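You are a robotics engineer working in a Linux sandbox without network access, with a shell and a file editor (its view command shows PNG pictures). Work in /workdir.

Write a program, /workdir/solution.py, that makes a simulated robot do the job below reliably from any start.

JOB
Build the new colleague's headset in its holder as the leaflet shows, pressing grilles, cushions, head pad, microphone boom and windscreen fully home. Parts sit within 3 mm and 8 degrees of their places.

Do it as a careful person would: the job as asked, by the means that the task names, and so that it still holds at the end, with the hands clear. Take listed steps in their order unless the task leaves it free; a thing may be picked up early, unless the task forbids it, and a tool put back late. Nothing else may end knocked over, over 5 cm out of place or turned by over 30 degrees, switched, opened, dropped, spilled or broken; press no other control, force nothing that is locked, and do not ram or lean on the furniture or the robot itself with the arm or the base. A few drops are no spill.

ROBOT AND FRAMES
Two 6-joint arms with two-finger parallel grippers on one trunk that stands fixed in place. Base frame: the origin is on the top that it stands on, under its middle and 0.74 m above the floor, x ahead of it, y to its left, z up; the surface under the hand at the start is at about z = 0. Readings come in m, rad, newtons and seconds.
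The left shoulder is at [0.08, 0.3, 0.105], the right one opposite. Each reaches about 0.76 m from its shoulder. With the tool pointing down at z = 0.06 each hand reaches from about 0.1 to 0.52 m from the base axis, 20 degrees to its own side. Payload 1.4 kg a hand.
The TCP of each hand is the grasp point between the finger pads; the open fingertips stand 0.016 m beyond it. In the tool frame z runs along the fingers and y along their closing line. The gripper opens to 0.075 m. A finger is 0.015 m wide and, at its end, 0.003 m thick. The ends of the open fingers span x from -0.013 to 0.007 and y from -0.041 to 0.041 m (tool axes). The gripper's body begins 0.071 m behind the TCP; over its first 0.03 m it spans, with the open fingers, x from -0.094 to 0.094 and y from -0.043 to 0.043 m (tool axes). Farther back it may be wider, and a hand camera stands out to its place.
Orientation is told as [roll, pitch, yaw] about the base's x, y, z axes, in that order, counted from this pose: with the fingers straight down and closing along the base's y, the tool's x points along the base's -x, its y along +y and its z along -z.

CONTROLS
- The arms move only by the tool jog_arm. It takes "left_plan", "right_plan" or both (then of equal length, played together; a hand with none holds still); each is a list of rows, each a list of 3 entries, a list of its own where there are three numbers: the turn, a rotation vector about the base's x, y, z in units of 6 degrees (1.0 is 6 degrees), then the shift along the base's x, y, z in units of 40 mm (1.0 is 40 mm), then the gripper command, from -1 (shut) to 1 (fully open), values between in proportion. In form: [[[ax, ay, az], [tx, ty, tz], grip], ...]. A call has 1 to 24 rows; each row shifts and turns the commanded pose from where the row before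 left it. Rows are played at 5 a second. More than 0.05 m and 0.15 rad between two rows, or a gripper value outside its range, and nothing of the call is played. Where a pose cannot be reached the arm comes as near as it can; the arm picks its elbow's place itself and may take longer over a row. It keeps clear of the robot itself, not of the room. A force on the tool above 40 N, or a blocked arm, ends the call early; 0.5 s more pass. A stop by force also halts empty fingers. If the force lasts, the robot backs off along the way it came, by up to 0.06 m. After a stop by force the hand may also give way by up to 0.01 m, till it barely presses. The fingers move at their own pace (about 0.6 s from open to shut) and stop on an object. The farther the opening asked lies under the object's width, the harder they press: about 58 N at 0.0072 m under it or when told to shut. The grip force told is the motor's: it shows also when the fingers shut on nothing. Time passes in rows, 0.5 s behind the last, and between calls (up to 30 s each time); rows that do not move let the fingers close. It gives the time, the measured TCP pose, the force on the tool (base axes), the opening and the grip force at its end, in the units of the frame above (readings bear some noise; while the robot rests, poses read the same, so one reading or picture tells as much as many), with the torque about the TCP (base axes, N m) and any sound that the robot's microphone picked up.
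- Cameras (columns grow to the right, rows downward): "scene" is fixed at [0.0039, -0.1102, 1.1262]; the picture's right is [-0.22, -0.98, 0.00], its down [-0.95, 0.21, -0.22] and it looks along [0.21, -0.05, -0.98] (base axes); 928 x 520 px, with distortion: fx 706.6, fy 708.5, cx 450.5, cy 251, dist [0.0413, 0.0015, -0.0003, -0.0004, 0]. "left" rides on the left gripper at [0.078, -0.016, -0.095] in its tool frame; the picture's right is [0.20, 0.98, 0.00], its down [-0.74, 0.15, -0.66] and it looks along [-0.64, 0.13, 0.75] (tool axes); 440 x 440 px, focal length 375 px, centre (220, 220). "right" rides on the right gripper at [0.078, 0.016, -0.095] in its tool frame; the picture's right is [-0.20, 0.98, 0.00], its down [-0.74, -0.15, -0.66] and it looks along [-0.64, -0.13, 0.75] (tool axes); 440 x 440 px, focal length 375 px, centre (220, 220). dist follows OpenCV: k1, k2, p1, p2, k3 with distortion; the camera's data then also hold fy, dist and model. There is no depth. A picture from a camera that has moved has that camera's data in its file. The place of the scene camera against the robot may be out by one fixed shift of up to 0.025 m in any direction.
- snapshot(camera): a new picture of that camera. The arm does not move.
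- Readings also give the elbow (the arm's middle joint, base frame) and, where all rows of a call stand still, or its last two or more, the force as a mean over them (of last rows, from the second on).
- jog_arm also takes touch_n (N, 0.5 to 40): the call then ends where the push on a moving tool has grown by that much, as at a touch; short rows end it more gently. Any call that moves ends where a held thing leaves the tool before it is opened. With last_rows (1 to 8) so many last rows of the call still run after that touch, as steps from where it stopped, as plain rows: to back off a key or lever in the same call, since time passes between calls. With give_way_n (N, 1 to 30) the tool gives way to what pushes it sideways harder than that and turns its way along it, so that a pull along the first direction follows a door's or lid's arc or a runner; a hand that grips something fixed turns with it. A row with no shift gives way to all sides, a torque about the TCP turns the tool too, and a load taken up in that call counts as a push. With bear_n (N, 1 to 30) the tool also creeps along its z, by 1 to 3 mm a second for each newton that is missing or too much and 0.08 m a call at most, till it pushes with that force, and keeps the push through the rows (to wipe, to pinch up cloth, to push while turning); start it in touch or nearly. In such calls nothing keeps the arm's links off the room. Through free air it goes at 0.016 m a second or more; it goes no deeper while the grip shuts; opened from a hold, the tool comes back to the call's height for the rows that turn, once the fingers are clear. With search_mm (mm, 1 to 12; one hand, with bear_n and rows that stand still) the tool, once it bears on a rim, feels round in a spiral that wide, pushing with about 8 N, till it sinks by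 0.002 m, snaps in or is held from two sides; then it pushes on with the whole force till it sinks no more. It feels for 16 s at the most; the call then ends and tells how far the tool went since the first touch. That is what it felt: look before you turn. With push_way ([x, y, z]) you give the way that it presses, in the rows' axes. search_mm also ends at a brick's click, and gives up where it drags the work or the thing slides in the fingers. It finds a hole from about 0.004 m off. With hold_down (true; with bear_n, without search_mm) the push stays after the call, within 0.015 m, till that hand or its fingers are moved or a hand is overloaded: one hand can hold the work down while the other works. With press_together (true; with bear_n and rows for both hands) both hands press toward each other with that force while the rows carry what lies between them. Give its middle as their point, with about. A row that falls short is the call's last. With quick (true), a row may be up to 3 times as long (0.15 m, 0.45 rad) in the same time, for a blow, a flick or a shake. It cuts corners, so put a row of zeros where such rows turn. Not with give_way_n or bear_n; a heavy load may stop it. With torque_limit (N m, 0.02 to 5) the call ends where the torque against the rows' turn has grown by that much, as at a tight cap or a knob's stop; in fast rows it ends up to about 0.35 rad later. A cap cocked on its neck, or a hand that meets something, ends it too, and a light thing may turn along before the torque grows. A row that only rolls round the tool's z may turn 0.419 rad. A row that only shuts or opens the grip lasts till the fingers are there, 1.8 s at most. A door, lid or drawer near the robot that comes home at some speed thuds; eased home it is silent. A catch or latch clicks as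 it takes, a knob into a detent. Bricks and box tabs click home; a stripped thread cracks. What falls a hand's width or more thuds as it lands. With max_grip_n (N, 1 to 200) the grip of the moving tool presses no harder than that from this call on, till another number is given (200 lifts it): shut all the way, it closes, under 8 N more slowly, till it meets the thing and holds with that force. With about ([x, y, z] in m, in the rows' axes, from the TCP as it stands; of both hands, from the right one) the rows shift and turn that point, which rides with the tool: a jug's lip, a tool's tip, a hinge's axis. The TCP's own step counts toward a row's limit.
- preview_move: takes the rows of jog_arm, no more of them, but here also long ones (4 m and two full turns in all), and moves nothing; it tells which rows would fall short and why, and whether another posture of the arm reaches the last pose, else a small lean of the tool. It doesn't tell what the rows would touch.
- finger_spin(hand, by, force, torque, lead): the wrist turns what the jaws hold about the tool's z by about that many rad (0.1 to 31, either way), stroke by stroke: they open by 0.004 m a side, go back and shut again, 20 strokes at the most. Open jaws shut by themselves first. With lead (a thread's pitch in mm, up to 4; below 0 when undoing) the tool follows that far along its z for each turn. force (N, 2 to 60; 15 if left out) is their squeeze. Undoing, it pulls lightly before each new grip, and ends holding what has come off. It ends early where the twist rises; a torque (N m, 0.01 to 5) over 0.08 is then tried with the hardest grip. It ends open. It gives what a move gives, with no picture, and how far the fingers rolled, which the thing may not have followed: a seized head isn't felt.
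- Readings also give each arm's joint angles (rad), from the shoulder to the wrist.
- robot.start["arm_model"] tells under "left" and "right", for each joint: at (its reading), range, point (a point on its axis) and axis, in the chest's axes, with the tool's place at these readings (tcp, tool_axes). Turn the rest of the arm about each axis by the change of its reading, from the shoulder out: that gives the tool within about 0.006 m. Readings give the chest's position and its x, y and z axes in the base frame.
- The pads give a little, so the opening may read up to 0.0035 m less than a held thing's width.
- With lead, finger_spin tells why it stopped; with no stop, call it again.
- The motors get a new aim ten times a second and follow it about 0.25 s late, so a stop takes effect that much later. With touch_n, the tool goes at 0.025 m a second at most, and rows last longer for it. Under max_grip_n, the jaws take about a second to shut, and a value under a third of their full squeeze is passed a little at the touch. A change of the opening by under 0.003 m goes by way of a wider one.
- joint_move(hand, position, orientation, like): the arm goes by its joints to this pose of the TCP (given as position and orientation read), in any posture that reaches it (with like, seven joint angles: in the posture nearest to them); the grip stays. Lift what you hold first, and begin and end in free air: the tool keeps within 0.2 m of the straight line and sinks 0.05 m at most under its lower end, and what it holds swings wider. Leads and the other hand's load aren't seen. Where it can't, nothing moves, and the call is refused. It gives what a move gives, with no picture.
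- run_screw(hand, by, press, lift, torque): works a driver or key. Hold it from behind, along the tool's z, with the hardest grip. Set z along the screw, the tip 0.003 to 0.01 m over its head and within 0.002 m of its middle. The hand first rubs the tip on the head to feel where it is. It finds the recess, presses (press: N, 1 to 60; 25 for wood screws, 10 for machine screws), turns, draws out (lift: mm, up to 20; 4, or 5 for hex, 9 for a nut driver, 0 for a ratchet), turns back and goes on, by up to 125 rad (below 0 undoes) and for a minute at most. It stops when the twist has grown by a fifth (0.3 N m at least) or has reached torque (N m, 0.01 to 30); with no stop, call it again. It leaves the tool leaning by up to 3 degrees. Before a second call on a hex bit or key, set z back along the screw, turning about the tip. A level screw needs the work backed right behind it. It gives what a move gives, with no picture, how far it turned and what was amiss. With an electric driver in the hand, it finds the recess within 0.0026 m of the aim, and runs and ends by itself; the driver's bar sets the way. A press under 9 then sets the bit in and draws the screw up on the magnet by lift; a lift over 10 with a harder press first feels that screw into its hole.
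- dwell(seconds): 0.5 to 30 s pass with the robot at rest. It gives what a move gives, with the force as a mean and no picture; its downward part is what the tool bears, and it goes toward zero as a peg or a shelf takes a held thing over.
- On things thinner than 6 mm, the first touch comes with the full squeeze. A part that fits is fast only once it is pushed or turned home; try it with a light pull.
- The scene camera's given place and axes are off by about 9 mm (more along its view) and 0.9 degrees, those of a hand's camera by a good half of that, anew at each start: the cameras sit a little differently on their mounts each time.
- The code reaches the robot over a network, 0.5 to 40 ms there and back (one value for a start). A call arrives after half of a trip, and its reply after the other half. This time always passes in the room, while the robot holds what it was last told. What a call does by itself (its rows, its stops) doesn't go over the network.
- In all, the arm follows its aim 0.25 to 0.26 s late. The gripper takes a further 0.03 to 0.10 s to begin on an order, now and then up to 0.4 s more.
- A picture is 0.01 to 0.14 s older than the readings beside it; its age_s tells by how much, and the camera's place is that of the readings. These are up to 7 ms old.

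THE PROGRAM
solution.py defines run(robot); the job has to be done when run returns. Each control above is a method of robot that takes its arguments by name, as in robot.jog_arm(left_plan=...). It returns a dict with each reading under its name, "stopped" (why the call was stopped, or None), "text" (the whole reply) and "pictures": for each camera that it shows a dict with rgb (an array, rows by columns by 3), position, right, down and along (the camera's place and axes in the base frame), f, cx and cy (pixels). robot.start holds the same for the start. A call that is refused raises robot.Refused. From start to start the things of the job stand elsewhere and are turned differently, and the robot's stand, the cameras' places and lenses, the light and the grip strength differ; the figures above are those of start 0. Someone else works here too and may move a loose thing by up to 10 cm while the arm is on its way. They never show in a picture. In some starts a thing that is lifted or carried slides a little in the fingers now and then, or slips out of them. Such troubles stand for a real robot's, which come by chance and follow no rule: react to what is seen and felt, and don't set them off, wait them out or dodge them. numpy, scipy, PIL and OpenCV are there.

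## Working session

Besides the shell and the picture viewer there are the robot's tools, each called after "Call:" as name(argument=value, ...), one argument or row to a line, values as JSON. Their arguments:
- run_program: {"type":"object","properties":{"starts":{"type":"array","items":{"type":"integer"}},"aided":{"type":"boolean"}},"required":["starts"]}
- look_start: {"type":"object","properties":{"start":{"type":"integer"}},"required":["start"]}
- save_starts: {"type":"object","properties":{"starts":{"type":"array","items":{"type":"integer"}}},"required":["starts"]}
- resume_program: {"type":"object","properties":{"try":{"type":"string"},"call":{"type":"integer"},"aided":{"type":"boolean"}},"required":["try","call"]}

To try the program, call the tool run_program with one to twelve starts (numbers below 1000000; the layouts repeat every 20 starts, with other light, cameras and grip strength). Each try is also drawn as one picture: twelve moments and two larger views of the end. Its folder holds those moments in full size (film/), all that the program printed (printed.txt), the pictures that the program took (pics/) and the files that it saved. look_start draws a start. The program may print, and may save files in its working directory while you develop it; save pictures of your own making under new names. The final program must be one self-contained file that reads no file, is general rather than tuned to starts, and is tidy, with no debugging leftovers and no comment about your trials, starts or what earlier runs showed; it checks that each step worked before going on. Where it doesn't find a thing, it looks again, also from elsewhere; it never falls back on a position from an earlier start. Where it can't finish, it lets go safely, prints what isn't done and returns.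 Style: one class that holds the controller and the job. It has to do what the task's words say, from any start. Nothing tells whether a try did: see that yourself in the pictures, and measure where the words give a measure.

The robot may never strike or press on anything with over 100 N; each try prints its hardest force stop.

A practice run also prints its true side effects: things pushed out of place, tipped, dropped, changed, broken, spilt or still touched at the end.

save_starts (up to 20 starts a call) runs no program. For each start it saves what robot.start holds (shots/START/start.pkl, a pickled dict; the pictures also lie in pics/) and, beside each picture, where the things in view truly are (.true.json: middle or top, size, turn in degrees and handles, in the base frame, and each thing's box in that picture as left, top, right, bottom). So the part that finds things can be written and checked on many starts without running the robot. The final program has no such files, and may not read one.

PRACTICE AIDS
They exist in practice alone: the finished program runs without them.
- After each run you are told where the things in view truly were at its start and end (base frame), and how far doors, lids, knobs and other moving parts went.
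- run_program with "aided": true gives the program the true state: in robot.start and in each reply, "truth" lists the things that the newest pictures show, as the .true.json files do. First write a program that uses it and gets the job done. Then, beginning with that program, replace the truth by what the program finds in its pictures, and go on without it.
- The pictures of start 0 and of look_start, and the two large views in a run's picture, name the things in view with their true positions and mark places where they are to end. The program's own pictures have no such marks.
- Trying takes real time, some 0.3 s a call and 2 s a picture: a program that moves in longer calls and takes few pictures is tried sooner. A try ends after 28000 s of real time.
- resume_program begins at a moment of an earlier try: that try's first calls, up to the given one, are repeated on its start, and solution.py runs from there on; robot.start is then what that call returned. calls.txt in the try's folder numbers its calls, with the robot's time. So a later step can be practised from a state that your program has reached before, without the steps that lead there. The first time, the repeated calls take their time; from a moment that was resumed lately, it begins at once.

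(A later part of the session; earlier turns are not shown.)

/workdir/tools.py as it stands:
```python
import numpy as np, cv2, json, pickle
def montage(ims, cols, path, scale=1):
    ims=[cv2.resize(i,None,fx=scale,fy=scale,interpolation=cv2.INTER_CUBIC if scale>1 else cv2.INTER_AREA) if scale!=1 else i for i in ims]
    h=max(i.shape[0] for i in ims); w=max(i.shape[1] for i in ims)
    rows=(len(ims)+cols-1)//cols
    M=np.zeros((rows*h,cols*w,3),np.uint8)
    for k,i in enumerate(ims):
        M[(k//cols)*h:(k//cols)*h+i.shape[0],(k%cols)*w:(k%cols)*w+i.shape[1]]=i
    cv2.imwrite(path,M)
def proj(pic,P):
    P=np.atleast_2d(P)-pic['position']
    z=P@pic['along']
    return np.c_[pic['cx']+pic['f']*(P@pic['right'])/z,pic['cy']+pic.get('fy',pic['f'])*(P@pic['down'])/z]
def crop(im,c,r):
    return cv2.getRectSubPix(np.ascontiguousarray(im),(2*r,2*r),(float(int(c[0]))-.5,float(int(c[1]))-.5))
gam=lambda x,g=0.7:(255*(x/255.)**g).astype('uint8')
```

```bash
cd /workdir; cat src/4_control.py
```

```text
# ---------------------------------------------------------------- the controller and the job

OPEN = 0.075
FRICTION = np.array([5, 10, 9, 6, 6, 7]) * 1e-3  # rad by which each joint trails its aim
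STIFFNESS = np.array([80, 80, 80, 10, 10, 10])  # N m per rad
PARKED = np.array([-1.0, -0.45, 1.9, 1.25, np.pi / 2, 0])

# The estimate holds for each arm its joints' offsets, their sag per metre of lever, their wander from posture
# to posture and a nudge of its camera; then nudges of the holder and of the part at hand.
OFFSET, SAG, WANDER, MOUNT = np.arange(24).reshape(4, 6)
HOLDER, PART = 48 + np.arange(12).reshape(2, 6)
ARM_DOUBT = np.r_[[0.025] * 6, [0, 0.02, 0.02, 0.05, 0.05, 0.05], [0.003] * 6, [0.005] * 3, [0.01] * 3]
PICTURE_DOUBT = spread(0.00015, 0.0015)

CELL = 0.004
TABLE = box(np.arange(-0.16, 0.88, CELL), np.arange(-0.84, 0.84, CELL), (0,))


class HeadsetBuilder:
    """Finds the holder and the parts, calibrates the arms by what their cameras see, and builds the headset."""

    def __init__(self, robot):
        self.robot, self.reading = robot, robot.start
        self.arms = [self.new_arm("left", -1, 0), self.new_arm("right", 1, 24)]
        self.x = np.zeros(60)
        self.P = np.diag(np.r_[ARM_DOUBT, ARM_DOUBT, np.zeros(12)] ** 2)
        self.holder_anchor = self.part_anchor = self.leaflet = self.builder = None
        self.loose, self.mounted = [], []
        self.bare, self.searched = np.zeros(len(TABLE), bool), np.zeros(len(TABLE), bool)
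        self.random = np.random.default_rng(0)

    def new_arm(self, name, side, first):
        eye = Rotation.from_matrix([[-0.2018 * side, -0.7395, -0.6422], [0.9794, -0.1524 * side, -0.1323 * side],
                                    [0, -0.6557, 0.755]]).as_matrix()
        arm = Record(name=name, side=side, first=first, eye=pose((0.078, 0.016 * side, -0.095), eye), grip=OPEN,
                     model=arm_model(self.reading["arm_model"][name], self.reading["chest position"]),
                     held=None, calibrated=False)
        arm.aim = self.joints(arm)
        return arm

    # ------------------------------------------------------------ where things are

    def joints(self, arm):
        return np.array(self.reading[arm.name + "_joint angles"])[JOINTS]

    def width(self, arm):
        return self.reading[arm.name + "_gripper_width"]

    def bend(self, arm, q, x):
        """By how much the joints truly stand beyond their readings."""
        own = x[..., arm.first:]
        return own[..., OFFSET] + own[..., WANDER] + own[..., SAG] * forward(arm.model, q).jacobian[..., 2, :]

    def tool(self, arm, x=None):
        q = self.joints(arm)
        read = pose(self.reading[arm.name + "_position"],
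                    Rotation.from_euler("xyz", self.reading[arm.name + "_orientation"]).as_matrix()) @ DOWN
        bent = q + self.bend(arm, q, self.x if x is None else x)
        return nudge(read, step_between(forward(arm.model, q).tool, forward(arm.model, bent).tool))

    def eye(self, arm, x):
        return nudge(arm.eye, x[..., arm.first + MOUNT])

    def camera(self, arm, x):
        return self.tool(arm, x) @ self.eye(arm, x)

    def holder(self, x=None):
        return nudge(self.holder_anchor, (self.x if x is None else x)[..., HOLDER])

    def part(self, x=None):
        """The pose of the part at hand: in the tool's frame while it is held, else in the base frame."""
        return nudge(self.part_anchor, (self.x if x is None else x)[..., PART])

    def solve(self, arm, T):
        """The joint readings that truly put the tool at T, and their room to the limits."""
        q, room = backward(arm.model, T, self.x[arm.first + OFFSET])
        return q + self.x[arm.first + OFFSET] - self.bend(arm, q, self.x), room

    def forget(self, states, doubt):
        self.x[states], self.P[states], self.P[:, states] = 0, 0, 0
        self.P[np.ix_(states, states)] = doubt

    def expect(self, pose_of):
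        """A pose that follows from the estimate, how it changes with it, and its covariance."""
        poses = pose_of(self.x + 1e-5 * np.eye(len(self.x) + 1, len(self.x), -1))
        slope = step_between(poses[0], poses[1:]).T / 1e-5
        return Record(pose=poses[0], slope=slope, doubt=slope @ self.P @ slope.T + PICTURE_DOUBT)

    def learn(self, view, shape, seen_as, least, starts=None, first_width=3.0):
        """Fits a shape that should stand at seen_as(x) in the camera's frame, and corrects the estimate by it."""
        expected = self.expect(seen_as)
        found = best_fit(view, shape, expected.pose, expected.doubt, [expected.pose] if starts is None else starts, first_width)
        if found.support < least:
            return False
        before = self.x.copy()
        for _ in range(2):
            gain = self.P @ expected.slope.T @ np.linalg.inv(expected.doubt)
            self.x = before + gain @ (step_between(expected.pose, found.pose) + expected.slope @ (self.x - before))
            doubt, expected = expected.doubt, self.expect(seen_as)
        self.P -= gain @ (doubt - np.linalg.inv(np.linalg.inv(doubt) + found.information)) @ gain.T
        return True

    # ------------------------------------------------------------ keeping clear

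    def solids(self, without=None, frame=True):
        """What the arms must not meet. Without frame, the headset's frame is left out."""
        found = [solid(pose(), (0.11, 0.11, 0.16), 0.055), solid(pose((-0.04, 0, 0.3)), (0.14, 0.07, 0.5))]
        found += [solid(pose((*arm.model.point[0, :2], 0)), (0.08, 0.205, 0.006)) for arm in self.arms]
        found += [part_solid(p.kind, p.pose) for p in self.loose if p is not without and p.sure]
        if self.holder_anchor is not None:
            H = self.holder()
            found.append(solid(H @ pose((0.0657, 0, 0)), (0.204, 0.2, 0.06)))
            found += [solid(H @ pose((0.066, y, 0)), (0.03, 0.05, 0.016)) for y in (-0.1, 0.1)]
            found += [part_solid(s.kind, H @ s.seat) for s in self.mounted]
            if frame:
                found += [solid(H @ pose((0.058, 0, 0.04)), (0.194, 0.17, 0.022), 0.03),
                          solid(H @ pose((-0.036, CUP * MM, 0.037)), (0.022, 0.015, 0.014))]
            if self.leaflet is not None:
                found.append(solid(H @ self.leaflet @ LEAFLET_FACE @ pose((0.08, 0, 0.14)), (0.17, 0.44, 0.34)))
        return found

    def clearance(self, arm, q, opening, solids, floor, load=None):
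        """For rows of joint readings: the least room (m) around the arm, its fingers and their load,
        and the height of the fingers and the load over the floor."""
        state = forward(arm.model, q + self.bend(arm, q, self.x))
        fingers, body = hand_balls(arm.side, opening)
        fingers = fingers if load is None else np.r_[fingers, load]
        hand = np.r_[fingers, body]
        centres, (links, link_radii) = carry(state.tool, hand[:, :3]), link_balls(state.points)
        own = np.linalg.norm(centres[:, :, None] - links[:, None, :6], axis=-1) - hand[:, 3:] - link_radii[:6]
        centres, radii = np.concatenate([centres, links[:, 5:]], 1), np.r_[hand[:, 3], link_radii[5:]]
        heights = centres[..., 2] - radii
        radii[len(fingers):] += 0.008
        others, other_radii = self.balls(self.arms[arm is self.arms[0]])
        apart = np.linalg.norm(centres[:, len(fingers):, None] - others, axis=-1) - radii[len(fingers):, None] - other_radii
        room = np.min([(gaps(solids, centres) - radii).min(1), own.min((1, 2)), apart.min((1, 2)) - 0.01,
                       heights[:, len(fingers):].min(1) - 0.015], 0)
        return room, heights[:, :len(fingers)].min(1) - floor

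    def balls(self, arm):
        """Centres and radii of the balls that make up an arm as it stands, the fingers as one."""
        body = np.r_[hand_balls(arm.side, 0)[1], [(-0.015, 0, -0.025, 0.05)]]
        links, radii = link_balls(forward(arm.model, self.joints(arm)).points)
        return np.r_[links, carry(self.tool(arm), body[:, :3])], np.r_[radii, body[:, 3]]

    def load(self, arm):
        if arm.held is not None:
            balls = part_balls(arm.held)
            return np.c_[carry(self.part(), balls[:, :3]), balls[:, 3]]

    def rate(self, arm, T, opening, solids, floor=0.001, load=None):
        """The cost of tool poses: low where joints and hand have room, infinite where they can't be taken."""
        q, play = self.solve(arm, T.reshape(-1, 4, 4))
        cost, ok = np.full(len(q), np.inf), play > 0.04
        if ok.any():
            room, height = self.clearance(arm, q[ok], opening, solids, floor, load)
            crowded = np.clip(1 - room / 0.012, 0, 1) ** 2 + 0.5 * np.clip(1 - play[ok] / 0.2, 0, 1) ** 2
            cost[ok] = np.where((room > 0) & (height > 0), crowded, np.inf)
        return cost.reshape(T.shape[:-2])

    def effort(self, arm, T):
        return np.linalg.norm((self.solve(arm, T)[0] - self.joints(arm)) * (1, 1, 1, 0.6, 0.6, 0.4), axis=-1)

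    def route(self, arm, goal):
        """Joint postures that lead to a goal with room all the way, or None."""
        ends = np.array([self.joints(arm), goal])
        tools = forward(arm.model, ends).tool
        lifted, play = backward(arm.model, np.vstack([shifted(tools, z * UP) for z in (0.02, 0.045, 0.08, 0.13)]))
        share = self.random.uniform(-0.1, 1.1, (30, 1))
        vias = np.tile(PARKED, (30, 1)) + self.random.normal(0, 0.25, (30, 6))
        vias[:, [0, 5]] = (ends[0] * (1 - share) + ends[1] * share)[:, [0, 5]]
        nodes = np.vstack([ends, lifted[play > 0.02], np.clip(vias, *(arm.model.limits + (0.05, -0.05)).T)])
        lengths = np.linalg.norm((nodes[:, None] - nodes) * (1, 1, 1, 0.6, 0.6, 0.4), axis=-1) + 0.02
        solids, load, opening = self.solids(), self.load(arm), max(self.width(arm), arm.grip)

        def margin(q):
            return np.minimum(*self.clearance(arm, q, opening, solids, 0.02, load))

        def blocked(a, b):
            q = np.linspace(nodes[a], nodes[b], 2 + int(lengths[a, b] / 0.03))
            allowed = at_ends - 0.002 + 0.2 * distance(forward(arm.model, q).tool[:, None], tools)
            return (margin(q) < np.minimum(allowed.min(1), 0.012)).any()

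        at_ends = margin(ends)
        while True:
            total, toward = dijkstra(lengths, indices=1, return_predecessors=True)
            if not np.isfinite(total[0]):
                return None
            path = [0]
            while path[-1] != 1:
                path.append(toward[path[-1]])
            cut = [(a, b) for a, b in zip(path, path[1:]) if blocked(a, b)]
            if not cut:
                return nodes[path]
            for a, b in cut:
                lengths[a, b] = lengths[b, a] = np.inf

    # ------------------------------------------------------------ moving

    def play(self, arm, aims, touching=False, **options):
        """Leads the aims of an arm's joints through these values, a row each. False if it was stopped."""
        path = forward(arm.model, np.vstack([arm.aim, aims])).tool
        rows, before, whole = [], self.joints(arm), True
        for s in step_between(path[:-1], path[1:]):
            count = 1 + int(max(np.linalg.norm(s[:3]) / 0.045, np.linalg.norm(s[3:]) / 0.14))
            rows += [[list(s[3:] / count / (6 * DEG)), list(s[:3] / count / 0.04), 2 * arm.grip / OPEN - 1]] * count
        while rows and whole:
            self.reading = self.robot.jog_arm(**{arm.name + "_plan": rows[:24]}, **options)
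            whole = not self.reading["stopped"] and not any("out of reach" in key for key in self.reading)
            rows = rows[24:]
        q = self.joints(arm)
        arm.aim = np.array(aims[-1]) if whole else q
        if not touching and (abs(arm.aim - q) < 4 * FRICTION).all():
            arm.aim = q + np.clip(arm.aim - q, -1.5 * FRICTION, 1.5 * FRICTION)
        kept, wander = np.exp(-np.linalg.norm(q - before) / 1.5), arm.first + WANDER
        self.x[wander] *= kept
        self.P[wander] *= kept
        self.P[:, wander] *= kept
        self.P[wander, wander] += (1 - kept ** 2) * ARM_DOUBT[WANDER] ** 2
        return whole

    def follow(self, arm, postures, speed=1.0):
        """Moves smoothly through joint postures."""
        q = np.vstack([np.linspace(a, b, 30) for a, b in zip(postures, postures[1:])])
        tools = forward(arm.model, q).tool
        steps = step_between(tools[:-1], tools[1:])
        rows = np.r_[0, np.cumsum(np.max([np.linalg.norm(steps[:, :3], axis=1) / 0.028, np.linalg.norm(steps[:, 3:], axis=1) / 0.09,
                                          abs(np.diff(q, axis=0)).max(1) / 0.1], 0))] / speed
        t = np.linspace(0, 1, 3 + int(rows[-1]))[1:]
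        aims = np.stack([np.interp(rows[-1] * t * t * (3 - 2 * t), rows, angles) for angles in q.T], -1)
        aims += FRICTION * np.clip((postures[-1] - postures[-2]) / 0.01, -1, 1)
        return self.play(arm, np.r_[aims, aims[-1:]])

    def travel(self, arm, T):
        """Takes the tool to T by a clear way, with the other arm out of the way. False if there is none."""
        self.park(self.arms[arm is self.arms[0]])
        goal, play = self.solve(arm, T)
        postures = self.route(arm, goal) if play > 0 else None
        return postures is not None and self.follow(arm, postures, 1.0 if arm.held is None else 0.7)

    def park(self, arm):
        if abs(self.joints(arm) - PARKED).max() > 0.1:
            postures = self.route(arm, PARKED)
            if postures is None or not self.follow(arm, postures):
                raise RuntimeError(f"the {arm.name} arm finds no clear way back")

    def missing(self, arm, T):
        """The joint steps that bring the tool from where it is to T."""
        return self.solve(arm, T)[0] - self.solve(arm, self.tool(arm))[0]

    def steer(self, arm, T, pace=0.012):
        """A short, straight move to T, pace metres a row, that makes up for the joints' friction."""
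        q, need = self.joints(arm), self.missing(arm, T)
        way = np.sign(need) * (abs(need) > 0.002)
        end = np.where(way == 0, arm.aim, way * np.maximum(way * (q + need) + FRICTION, way * (arm.aim + 0.7 * need)))
        count = 1 + int(max(distance(self.tool(arm), T) / pace, abs(need).max() / 0.07))
        return self.play(arm, end - np.r_[np.linspace(1, 0, count + 1)[1:], 0][:, None] * need * abs(way))

    def settle(self, arm, T, tolerance, tries=6, point=(0, 0, 0)):
        """Steers until a point of the tool lies within tolerance (along x, y, z) of where it would be at T."""
        for _ in range(tries):
            now = self.tool(arm)
            if (abs(carry(T, [point]) - carry(now, [point])) < tolerance).all() and abs(step_between(now, T)[3:]).max() < 0.02:
                return True
            self.steer(arm, T)
        return False

    def set_grip(self, arm, opening, **options):
        arm.grip = float(np.clip(opening, 0, OPEN))
        self.play(arm, [arm.aim] * 3, touching=True, **options)

    def push(self, arm, force, point):
        """How far the joints' aims must lead them for a point of the tool to push with this force."""
        lever = self.tool(arm)[:3, :3] @ point
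        return forward(arm.model, self.joints(arm)).jacobian.T @ np.r_[force, np.cross(lever, force)] / STIFFNESS
```

```bash
cd /workdir; cat src/5_seeing.py src/9_run.py; cat devrun.py devview.py
```

```text
    # ------------------------------------------------------------ seeing

    def look(self, arm):
        """A picture from a hand, with its own fingers blanked out."""
        view = view_of(self.robot.snapshot(camera=arm.name)["pictures"][arm.name])
        view.camera = self.camera(arm, self.x)
        view.hidden = grown(paint(view, finger_shape(self.width(arm)), inverse(self.eye(arm, self.x))), 3)
        return view

    def look_at(self, arm, point, span, yaws=None):
        """Points a hand's camera at a point from about this far, as steeply as it can. None if it can't."""
        yaws = np.radians(ANY_TURN[::2]) if yaws is None else yaws
        R = (spun(2, yaws)[:, None] @ spun(1, np.radians([20, 0, -20, -40, -60])) @ DOWN).reshape(-1, 1, 4, 4)
        spans, ray = span * np.array([0.8, 1, 1.3, 1.7, 2.2]), np.array([0, -0.17, 0.985])
        T = pose(point) @ R @ pose(-carry(arm.eye, np.outer(spans, ray)))
        slant = 1 + (T @ arm.eye)[..., 2, :3] @ ray
        cost = (self.rate(arm, T, OPEN, self.solids(), 0.04, self.load(arm)) + 3 * slant + 2 * abs(np.log(spans / span))
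                + 0.1 * self.effort(arm, T))
        for best in np.argsort(cost, None)[:4]:
            if np.isfinite(cost.flat[best]) and self.travel(arm, T.reshape(-1, 4, 4)[best]):
                return self.look(arm)

    def blank_known(self, view, arm=None):
        """The view with the robot, the holder and the leaflet blanked out too."""
        back, H = inverse(view.camera), self.holder()
        shape = self.assembly() + ([] if self.leaflet is None else placed(LEAFLET_SHAPE, self.leaflet))
        known = paint(view, shape + [piece(lathe([(50, 0), (50, 60)]) + carry(inverse(H), [(0, 0, 0)]) / MM, None, 1)], back @ H)
        for other in self.arms:
            centres, radii = self.balls(other)
            for centre, radius in list(zip(carry(back, centres), radii))[:7 if other is arm else None]:
                if centre[2] > 0.06:
                    u, v = np.clip(pixels(view, centre), -3000, 3000)
                    cv2.circle(known, (int(u), int(v)), int(0.8 * radius * view.f[0] / centre[2]), 1, -1)
        return Record(**{**vars(view), "hidden": view.hidden | (known > 0)})

    def assembly(self):
        """The shape of the holder with all that is mounted so far."""
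        shape = holder_shape()
        for side in (-1, 1):
            inside = [s for s in self.mounted if np.allclose(s.seat[:2, 3], (0, side * CUP * MM))]
            shape += cup_shape(side, len(inside) + bool(inside))
            shape += placed(inside[-1].kind.shape, inside[-1].seat, 8) if inside else []
        for s in self.mounted:
            shape += placed(s.kind.shape, s.seat, 8) if s.seat[0, 3] else []
        return shape

    def spot_holder(self, view, cells, yaws):
        """The holder's pose in the camera's frame if a picture shows it, else None."""
        for T, _ in spot(view, HOLDER_MARKS, cells, yaws, 0.05)[:5]:
            width = 0.012 * view.f[0] / distance(view.camera, T)
            found = free_fit(view, self.assembly(), T, spread((0.02, 0.02, 0.015), (0.04, 0.04, 0.1)), width)
            if found.support > 0.4 and found.count > 100:
                return found.pose

    def see_holder(self, arm, view):
        """Corrects the estimate by the holder in a hand's picture."""
        def seen_as(x):
            return inverse(self.camera(arm, x)) @ self.holder(x)

        if not self.learn(view, self.assembly(), seen_as, 0.35, first_width=5):
            around = carry(self.holder(), box(np.arange(0.01, 0.17, 0.005), np.arange(-0.08, 0.08, 0.005), (0,)))
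            start = self.spot_holder(view, around, heading(self.holder()) + np.radians(np.arange(-16, 17, 4)))
            if start is None or not self.learn(view, self.assembly(), seen_as, 0.35, [start]):
                return False
        view.camera = self.camera(arm, self.x)
        return True

    def see_fingers(self, arm):
        """Finds where the camera sits on the hand by the fingers' outlines."""
        view = self.look(arm)
        view.hidden = np.zeros_like(view.hidden)
        view.hidden[340:] = True
        tips = inverse(self.eye(arm, self.x)) @ pose(box(*[(-0.006, 0, 0.006)] * 3))
        return self.learn(view, finger_shape(self.width(arm)), lambda x: inverse(self.eye(arm, x)), 0.45, tips, 8)

    def calibrate(self, arm):
        """Learns an arm's errors from its fingers and from the holder, seen from several sides."""
        arm.calibrated = True
        radial = np.arctan2(*(self.holder()[:2, 3] - arm.model.point[0, :2])[::-1])
        for opening in (0.02, OPEN):
            self.set_grip(arm, opening)
            self.see_fingers(arm)
        seen = 0
        for x, span, roll in ((0.05, 0.27, 0), (0.03, 0.2, -70), (0.03, 0.2, 70), (0.01, 0.15, 0)):
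            view = self.look_at(arm, carry(self.holder(), [(x, 0, 0.04)])[0], span, radial + np.radians([-20, 0, 20]) + roll * DEG)
            if view is not None and self.see_holder(arm, view):
                seen += 1
                self.survey(view, arm)
        return seen >= 2

    def see_leaflet(self, view):
        """Finds the leaflet behind the holder, in the holder's frame."""
        H = self.holder()
        yaws = heading(H) + np.radians(np.arange(-15, 16, 3))
        cells = carry(H, box(np.arange(0.17, 0.33, 0.008), np.arange(-0.3, 0.3, 0.01), (0,)))
        places = np.c_[np.repeat(cells, len(yaws), 0), np.tile(yaws, len(cells))]
        fits = [free_fit(view, LEAFLET_SHAPE, T, spread((0.03, 0.03, 0.002), (0.01, 0.02, 0.1)), 10)
                for T, _ in peaks(places, match(view, LEAFLET_MARKS, places, 0.02, 0.85), 0.035)[:8]]
        best = max(fits, key=lambda f: f.support, default=None)
        if best is not None and best.support > 0.3:
            self.leaflet = inverse(H) @ laid_flat(view, best.pose, 0)

    def survey(self, view, arm=None):
        """Notes the loose parts and the bare table that a picture shows. What a hand's camera shows is
        checked by its outline; what the scene camera shows stays a hint."""
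        colours(view)
        view = self.blank_known(view, arm)
        table = shows(view, "table", TABLE)
        seen = ~np.isnan(table) & (np.linalg.norm(TABLE - view.camera[:3, 3], axis=1) < (0.55 if arm else 1.8))
        self.bare |= seen & (table == 1)
        self.searched |= seen & bool(arm)
        found = []
        for kind in self.wanted():
            for T, score in spot_parts(view, kind, TABLE[seen], 0.15 if arm else 0.4)[:4]:
                if arm is None:
                    found.append(Record(kind=kind, pose=T, score=score, sure=False))
                elif (fitted := fit_part(view, kind, T)).support > 0.4 and fitted.count > 20:
                    found.append(Record(kind=kind, pose=laid_flat(view, fitted.pose, kind.rest), score=fitted.support, sure=True))
        self.loose = [p for p in self.loose if not (shows(view, "table", carry(p.pose, ring(8, 2) * MM)) == 1).all()]
        kept = []
        for p in sorted(found, key=lambda p: -p.score) + self.loose:
            if not any(distance(p.pose, o.pose) < 0.022 and (o.sure or o.kind is p.kind) and (o.sure or not p.sure) for o in kept):
                kept.append(p)
        self.loose = kept

    def wanted(self):
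        return [kind for kind in KINDS if any(s.kind is kind for s in STEPS[len(self.mounted):])]

    def get_bearings(self):
        """Draws the arms back, finds the holder and the leaflet, and calibrates the arm that is to build."""
        for arm in self.arms:
            self.follow(arm, [self.joints(arm), np.r_[self.joints(arm)[0], PARKED[1:]], PARKED])
        scene = view_of(self.robot.snapshot(camera="scene")["pictures"]["scene"])
        seen = self.spot_holder(scene, box(np.arange(0.1, 0.65, 0.006), np.arange(-0.5, 0.5, 0.006), (0,)),
                                np.radians(np.arange(-90, 91, 5)))
        if seen is None:
            raise RuntimeError("the holder wasn't found")
        self.holder_anchor = laid_flat(scene, seen, 0)
        self.forget(HOLDER, spread((0.025, 0.025, 0.0002), (0.0005, 0.0005, 0.04)))
        self.see_leaflet(scene)
        self.builder = min(self.arms, key=lambda arm: np.linalg.norm(arm.model.point[0] - self.holder()[:3, 3]))
        if not self.calibrate(self.builder):
            raise RuntimeError("the hand's camera doesn't find the holder")
        scene.camera = self.holder() @ inverse(seen)
        self.survey(scene)


def run(robot):
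    HeadsetBuilder(robot).build()
"""Dev shim: records every call for offline replay, logs fits."""
import sys,pickle,shutil,os,time,traceback; sys.path.insert(0,'/workdir')
import numpy as np
np.set_printoptions(precision=3,suppress=True,linewidth=200)
class Recorder:
    def __init__(s,robot):
        s.r=robot; s.start=robot.start; s.Refused=robot.Refused; s.calls=[]; shutil.copy('/workdir/headset.py','headset_used.py')
    def __getattr__(s,name):
        def call(**kw):
            r=getattr(s.r,name)(**kw)
            s.calls.append((name,kw,{k:({c:{a:b for a,b in p.items() if a!='rgb'} for c,p in v.items()} if k=='pictures' else v) for k,v in r.items() if k!='text' or r.get('stopped')}))
            return r
        return call
    def save(s): pickle.dump((s.start,s.calls),open('calls.pkl','wb'))
class Replay:
    Refused=type('Refused',(Exception,),{})
    def __init__(s,folder):
        s.folder=folder; s.start,s.all=pickle.load(open(folder+'/calls.pkl','rb')); s.calls=[]
    def __getattr__(s,name):
        import cv2
        def call(**kw):
            if len(s.calls)>=len(s.all): raise SystemExit
            n,k,r=s.all[len(s.calls)]; s.calls.append(0)
            if n!=name: print('DIVERGED at',len(s.calls),n,name); raise SystemExit
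            r=dict(r); r['pictures']={c:{**p,'rgb':cv2.imread(f'{s.folder}/pics/{len(s.calls):03d}_{c}.png')[...,::-1].copy()} for c,p in r.get('pictures',{}).items()}
            return r
        return call
def traced(H,robot,out):
    """Subclass of the builder that writes what it does to out."""
    B=H.HeadsetBuilder; last={}
    def log(*a): print(f'[{len(robot.calls)}]',*a,file=out,flush=True)
    if not hasattr(H,'_bf'): H._bf=H.best_fit
    def bf(*a): last['f']=H._bf(*a); last['a']=a; return last['f']
    H.best_fit=bf
    class T(B):
        def learn(s,view,shape,seen_as,least,*a,**k):
            ok=B.learn(s,view,shape,seen_as,least,*a,**k); f=last['f']; d=H.step_between(last['a'][2],f.pose)*1000
            log('  learn',sys._getframe(1).f_code.co_name,'ok' if ok else 'NO','sup %.2f n %d surp %.0f'%(f.support,f.count,f.surprise),d.round(1))
            if hasattr(T,'hook'): T.hook(s,view,shape,f,ok,sys._getframe(1).f_code.co_name)
            return ok
        def play(s,arm,aims,*a,**k):
            ok=B.play(s,arm,aims,*a,**k)
            if not ok: log('  PLAY CUT',s.reading['stopped'],[(k,v) for k,v in s.reading.items() if 'reach' in k])
            return ok
    def wrap(name):
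        f=getattr(B,name)
        def g(s,*a,**k):
            d=' '.join(getattr(getattr(v,'kind',v),'name','') for v in a); log('>',name,d); r=f(s,*a,**k)
            if isinstance(r,(bool,np.bool_,float,str)) or r is None: log('<',name,r)
            return r
        setattr(T,name,g)
    for n in TRACE:
        if hasattr(B,n): wrap(n)
    T.log=staticmethod(log)
    return T
TRACE='calibrate find search fetch pick ferry drag put_down mount insert press seated recover inspect pull_out flip'.split()
def go(robot,job,**more):
    import headset as H
    R=Recorder(robot); T=traced(H,R,open('trace.txt','w')); t=time.process_time()
    try: job(T(R))
    finally: R.save(); print('cpu %.0f'%(time.process_time()-t))
from headset import *
import pickle,json,time
from tools import montage,gam,crop
np.set_printoptions(precision=3,suppress=True,linewidth=200)
NAMES={'radio board':BOARD,'headset battery':BATTERY,'speaker':SPEAKER,'speaker grille':GRILLE,'ear cushion':CUSHION,'head pad':PAD,'microphone boom':BOOM,'foam windscreen':WINDSCREEN}
def classes(v):
    C=colours(v); im=np.full(v.rgb.shape,(255,0,255),np.uint8)
    for n,c in (('pale',(180,230,255)),('grey',(170,170,170)),('table',(230,200,160)),('dark',(0,0,0)),('green',(0,200,0)),('blue',(255,0,0)),('orange',(0,140,255)),('red',(0,0,220))): im[C[n]]=c
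    return im
def label(im,v,T,text,c=(0,255,255)):
    u=pixels(v,carry(inverse(v.camera),[T[:3,3]]))[0].astype(int); cv2.putText(im,text,(int(u[0]),int(u[1])),0,.4,c,1)
def draw(v,shape,T,im=None,scale=1,c=(255,0,255),g=.7):
    e=outline(v,shape,T); uv=pixels(v,carry(T,e.points))
    if im is None: im=cv2.resize(gam(v.rgb[...,::-1],g),None,fx=scale,fy=scale,interpolation=cv2.INTER_CUBIC)
    for u in uv: cv2.circle(im,tuple(int(x) for x in np.round(((u+0.5)*scale-0.5)*4)),3,c,-1,shift=2)
    return im
```

```bash
cd /workdir; cat tools.py; ls runs/013_start14 runs/013_start14/film runs/013_start14/pics; cat runs/013_start14/calls.txt | head -12 | cut -c1-300; cat runs/013_start14/trace.txt | head -30; ls shots/14 shots/14/pics
```

```text
import numpy as np, cv2, json, pickle
def montage(ims, cols, path, scale=1):
    ims=[cv2.resize(i,None,fx=scale,fy=scale,interpolation=cv2.INTER_CUBIC if scale>1 else cv2.INTER_AREA) if scale!=1 else i for i in ims]
    h=max(i.shape[0] for i in ims); w=max(i.shape[1] for i in ims)
    rows=(len(ims)+cols-1)//cols
    M=np.zeros((rows*h,cols*w,3),np.uint8)
    for k,i in enumerate(ims):
        M[(k//cols)*h:(k//cols)*h+i.shape[0],(k%cols)*w:(k%cols)*w+i.shape[1]]=i
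    cv2.imwrite(path,M)
def proj(pic,P):
    P=np.atleast_2d(P)-pic['position']
    z=P@pic['along']
    return np.c_[pic['cx']+pic['f']*(P@pic['right'])/z,pic['cy']+pic.get('fy',pic['f'])*(P@pic['down'])/z]
def crop(im,c,r):
    return cv2.getRectSubPix(np.ascontiguousarray(im),(2*r,2*r),(float(int(c[0]))-.5,float(int(c[1]))-.5))
gam=lambda x,g=0.7:(255*(x/255.)**g).astype('uint8')
runs/013_start14:
calls.pkl
calls.txt
film
film.png
headset_used.py
pics
printed.txt
solution.py
trace.txt

runs/013_start14/film:
00_0s.png
01_10s.png
02_10s.png
03_20s.png
04_27s.png
05_33s.png
06_51s.png
07_58s.png
08_64s.png
09_70s.png
10_78s.png
11_78s.png

runs/013_start14/pics:
000_left.json
000_left.png
000_right.json
000_right.png
000_scene.json
000_scene.png
004_scene.json
004_scene.png
006_right.json
006_right.png
008_right.json
008_right.png
012_right.json
012_right.png
015_right.json
015_right.png
019_right.json
019_right.png
022_right.json
022_right.png
024_left.json
024_left.png
026_left.json
026_left.png
033_left.json
033_left.png
036_left.json
036_left.png
040_left.json
040_left.png
043_left.json
043_left.png
1 5.0 s jog_arm
2 10.1 s jog_arm
3 10.1 s snapshot
4 12.8 s jog_arm
5 12.8 s snapshot
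6 14.6 s jog_arm
7 14.6 s snapshot
8 20.2 s jog_arm
9 21.4 s jog_arm
10 21.4 s snapshot
11 27.1 s jog_arm
12 27.1 s snapshot
[3] > calibrate right
[5]   learn see_fingers ok sup 0.75 n 236 surp 2 [ 3.1 -4.  -5.5  5.8  1.2 -2.3]
[7]   learn see_fingers ok sup 0.79 n 231 surp 2 [-0.  -0.3  1.3  1.6 -2.6 -1.7]
[10]   learn see_holder NO sup 0.04 n 1204 surp 0 [-0.5 -0.9  2.  10.2 -6.1  5.9]
[10]   learn see_holder ok sup 0.68 n 750 surp 5 [ -1.  -28.4 -27.  -11.1  -0.2  47.6]
[12]   learn see_holder ok sup 0.60 n 977 surp 5 [  0.3  -0.    0.9  -0.5 -18.7  -3.8]
[15]   learn see_holder ok sup 0.62 n 1024 surp 5 [-2.9  1.5 -2.3 -0.7 -7.2 -6. ]
[17]   learn see_holder ok sup 0.69 n 1309 surp 8 [ 0.3 -1.   0.6  7.  -0.4  9. ]
[17] < calibrate True
[17] > calibrate left
[19]   learn see_fingers ok sup 0.63 n 203 surp 2 [-0.1  5.1  1.8 -4.3  8.6  6.9]
[21]   learn see_fingers ok sup 0.59 n 215 surp 0 [-0.   0.   0.4  0.6 -0.2  0.7]
[26]   learn see_holder NO sup 0.14 n 765 surp 1 [ -1.9  -1.6  -2.1   9.  -16.3  11. ]
[28]   learn see_holder NO sup 0.08 n 982 surp 0 [-0.8 -0.1 -1.5 -1.1  7.  -7.3]
[28]   learn see_holder ok sup 0.65 n 1020 surp 3 [-11.9  -4.9  -2.6   3.7 -46.3   4.5]
[31]   learn see_holder ok sup 0.70 n 1305 surp 3 [-1.3  0.7 -0.3 10.3 -0.3 -8.5]
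[33]   learn see_holder ok sup 0.57 n 1086 surp 4 [-2.2  0.6  0.6 -0.6 -3.3  2.3]
[33] < calibrate True
shots/14:
pics
start.pkl

shots/14/pics:
000_left.json
000_left.png
000_left.true.json
000_right.json
000_right.png
000_right.true.json
000_scene.json
000_scene.png
000_scene.true.json
```

View /workdir/runs/013_start14/film.png

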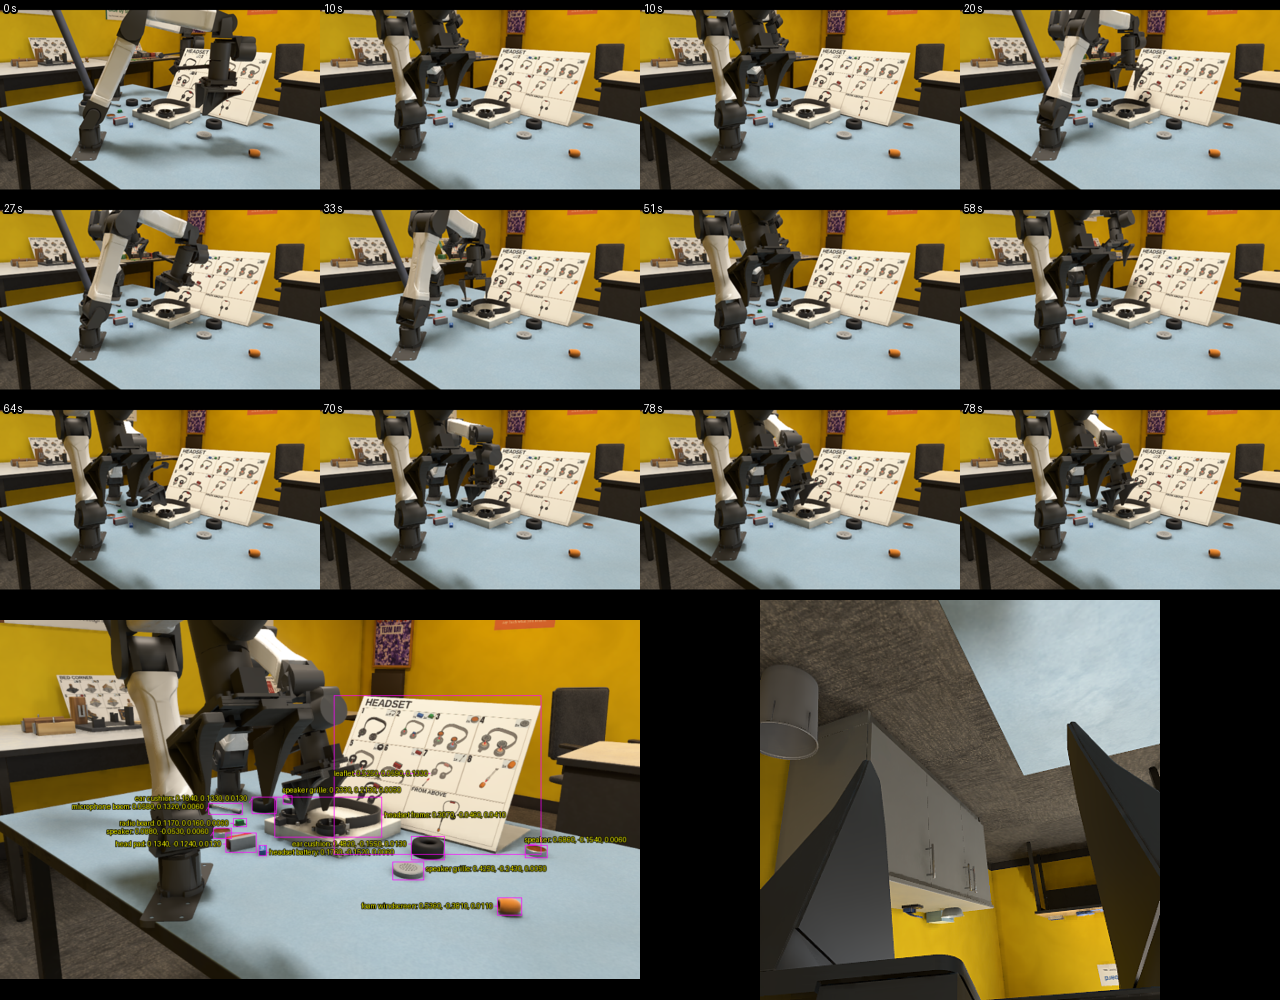

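```bash
cd /workdir; rm -f v/a.png; python3 -c "
from tools import *
a=cv2.imread('runs/013_start14/pics/000_scene.png');b=cv2.imread('runs/013_start14/pics/004_scene.png')
montage([a[0:330,60:620],b[0:330,60:620],cv2.absdiff(a,b)[0:330,60:620]*3, cv2.imread('runs/013_start14/pics/000_left.png')[:330]],2,'v/a.png')
"
```

```text
(no output)
```

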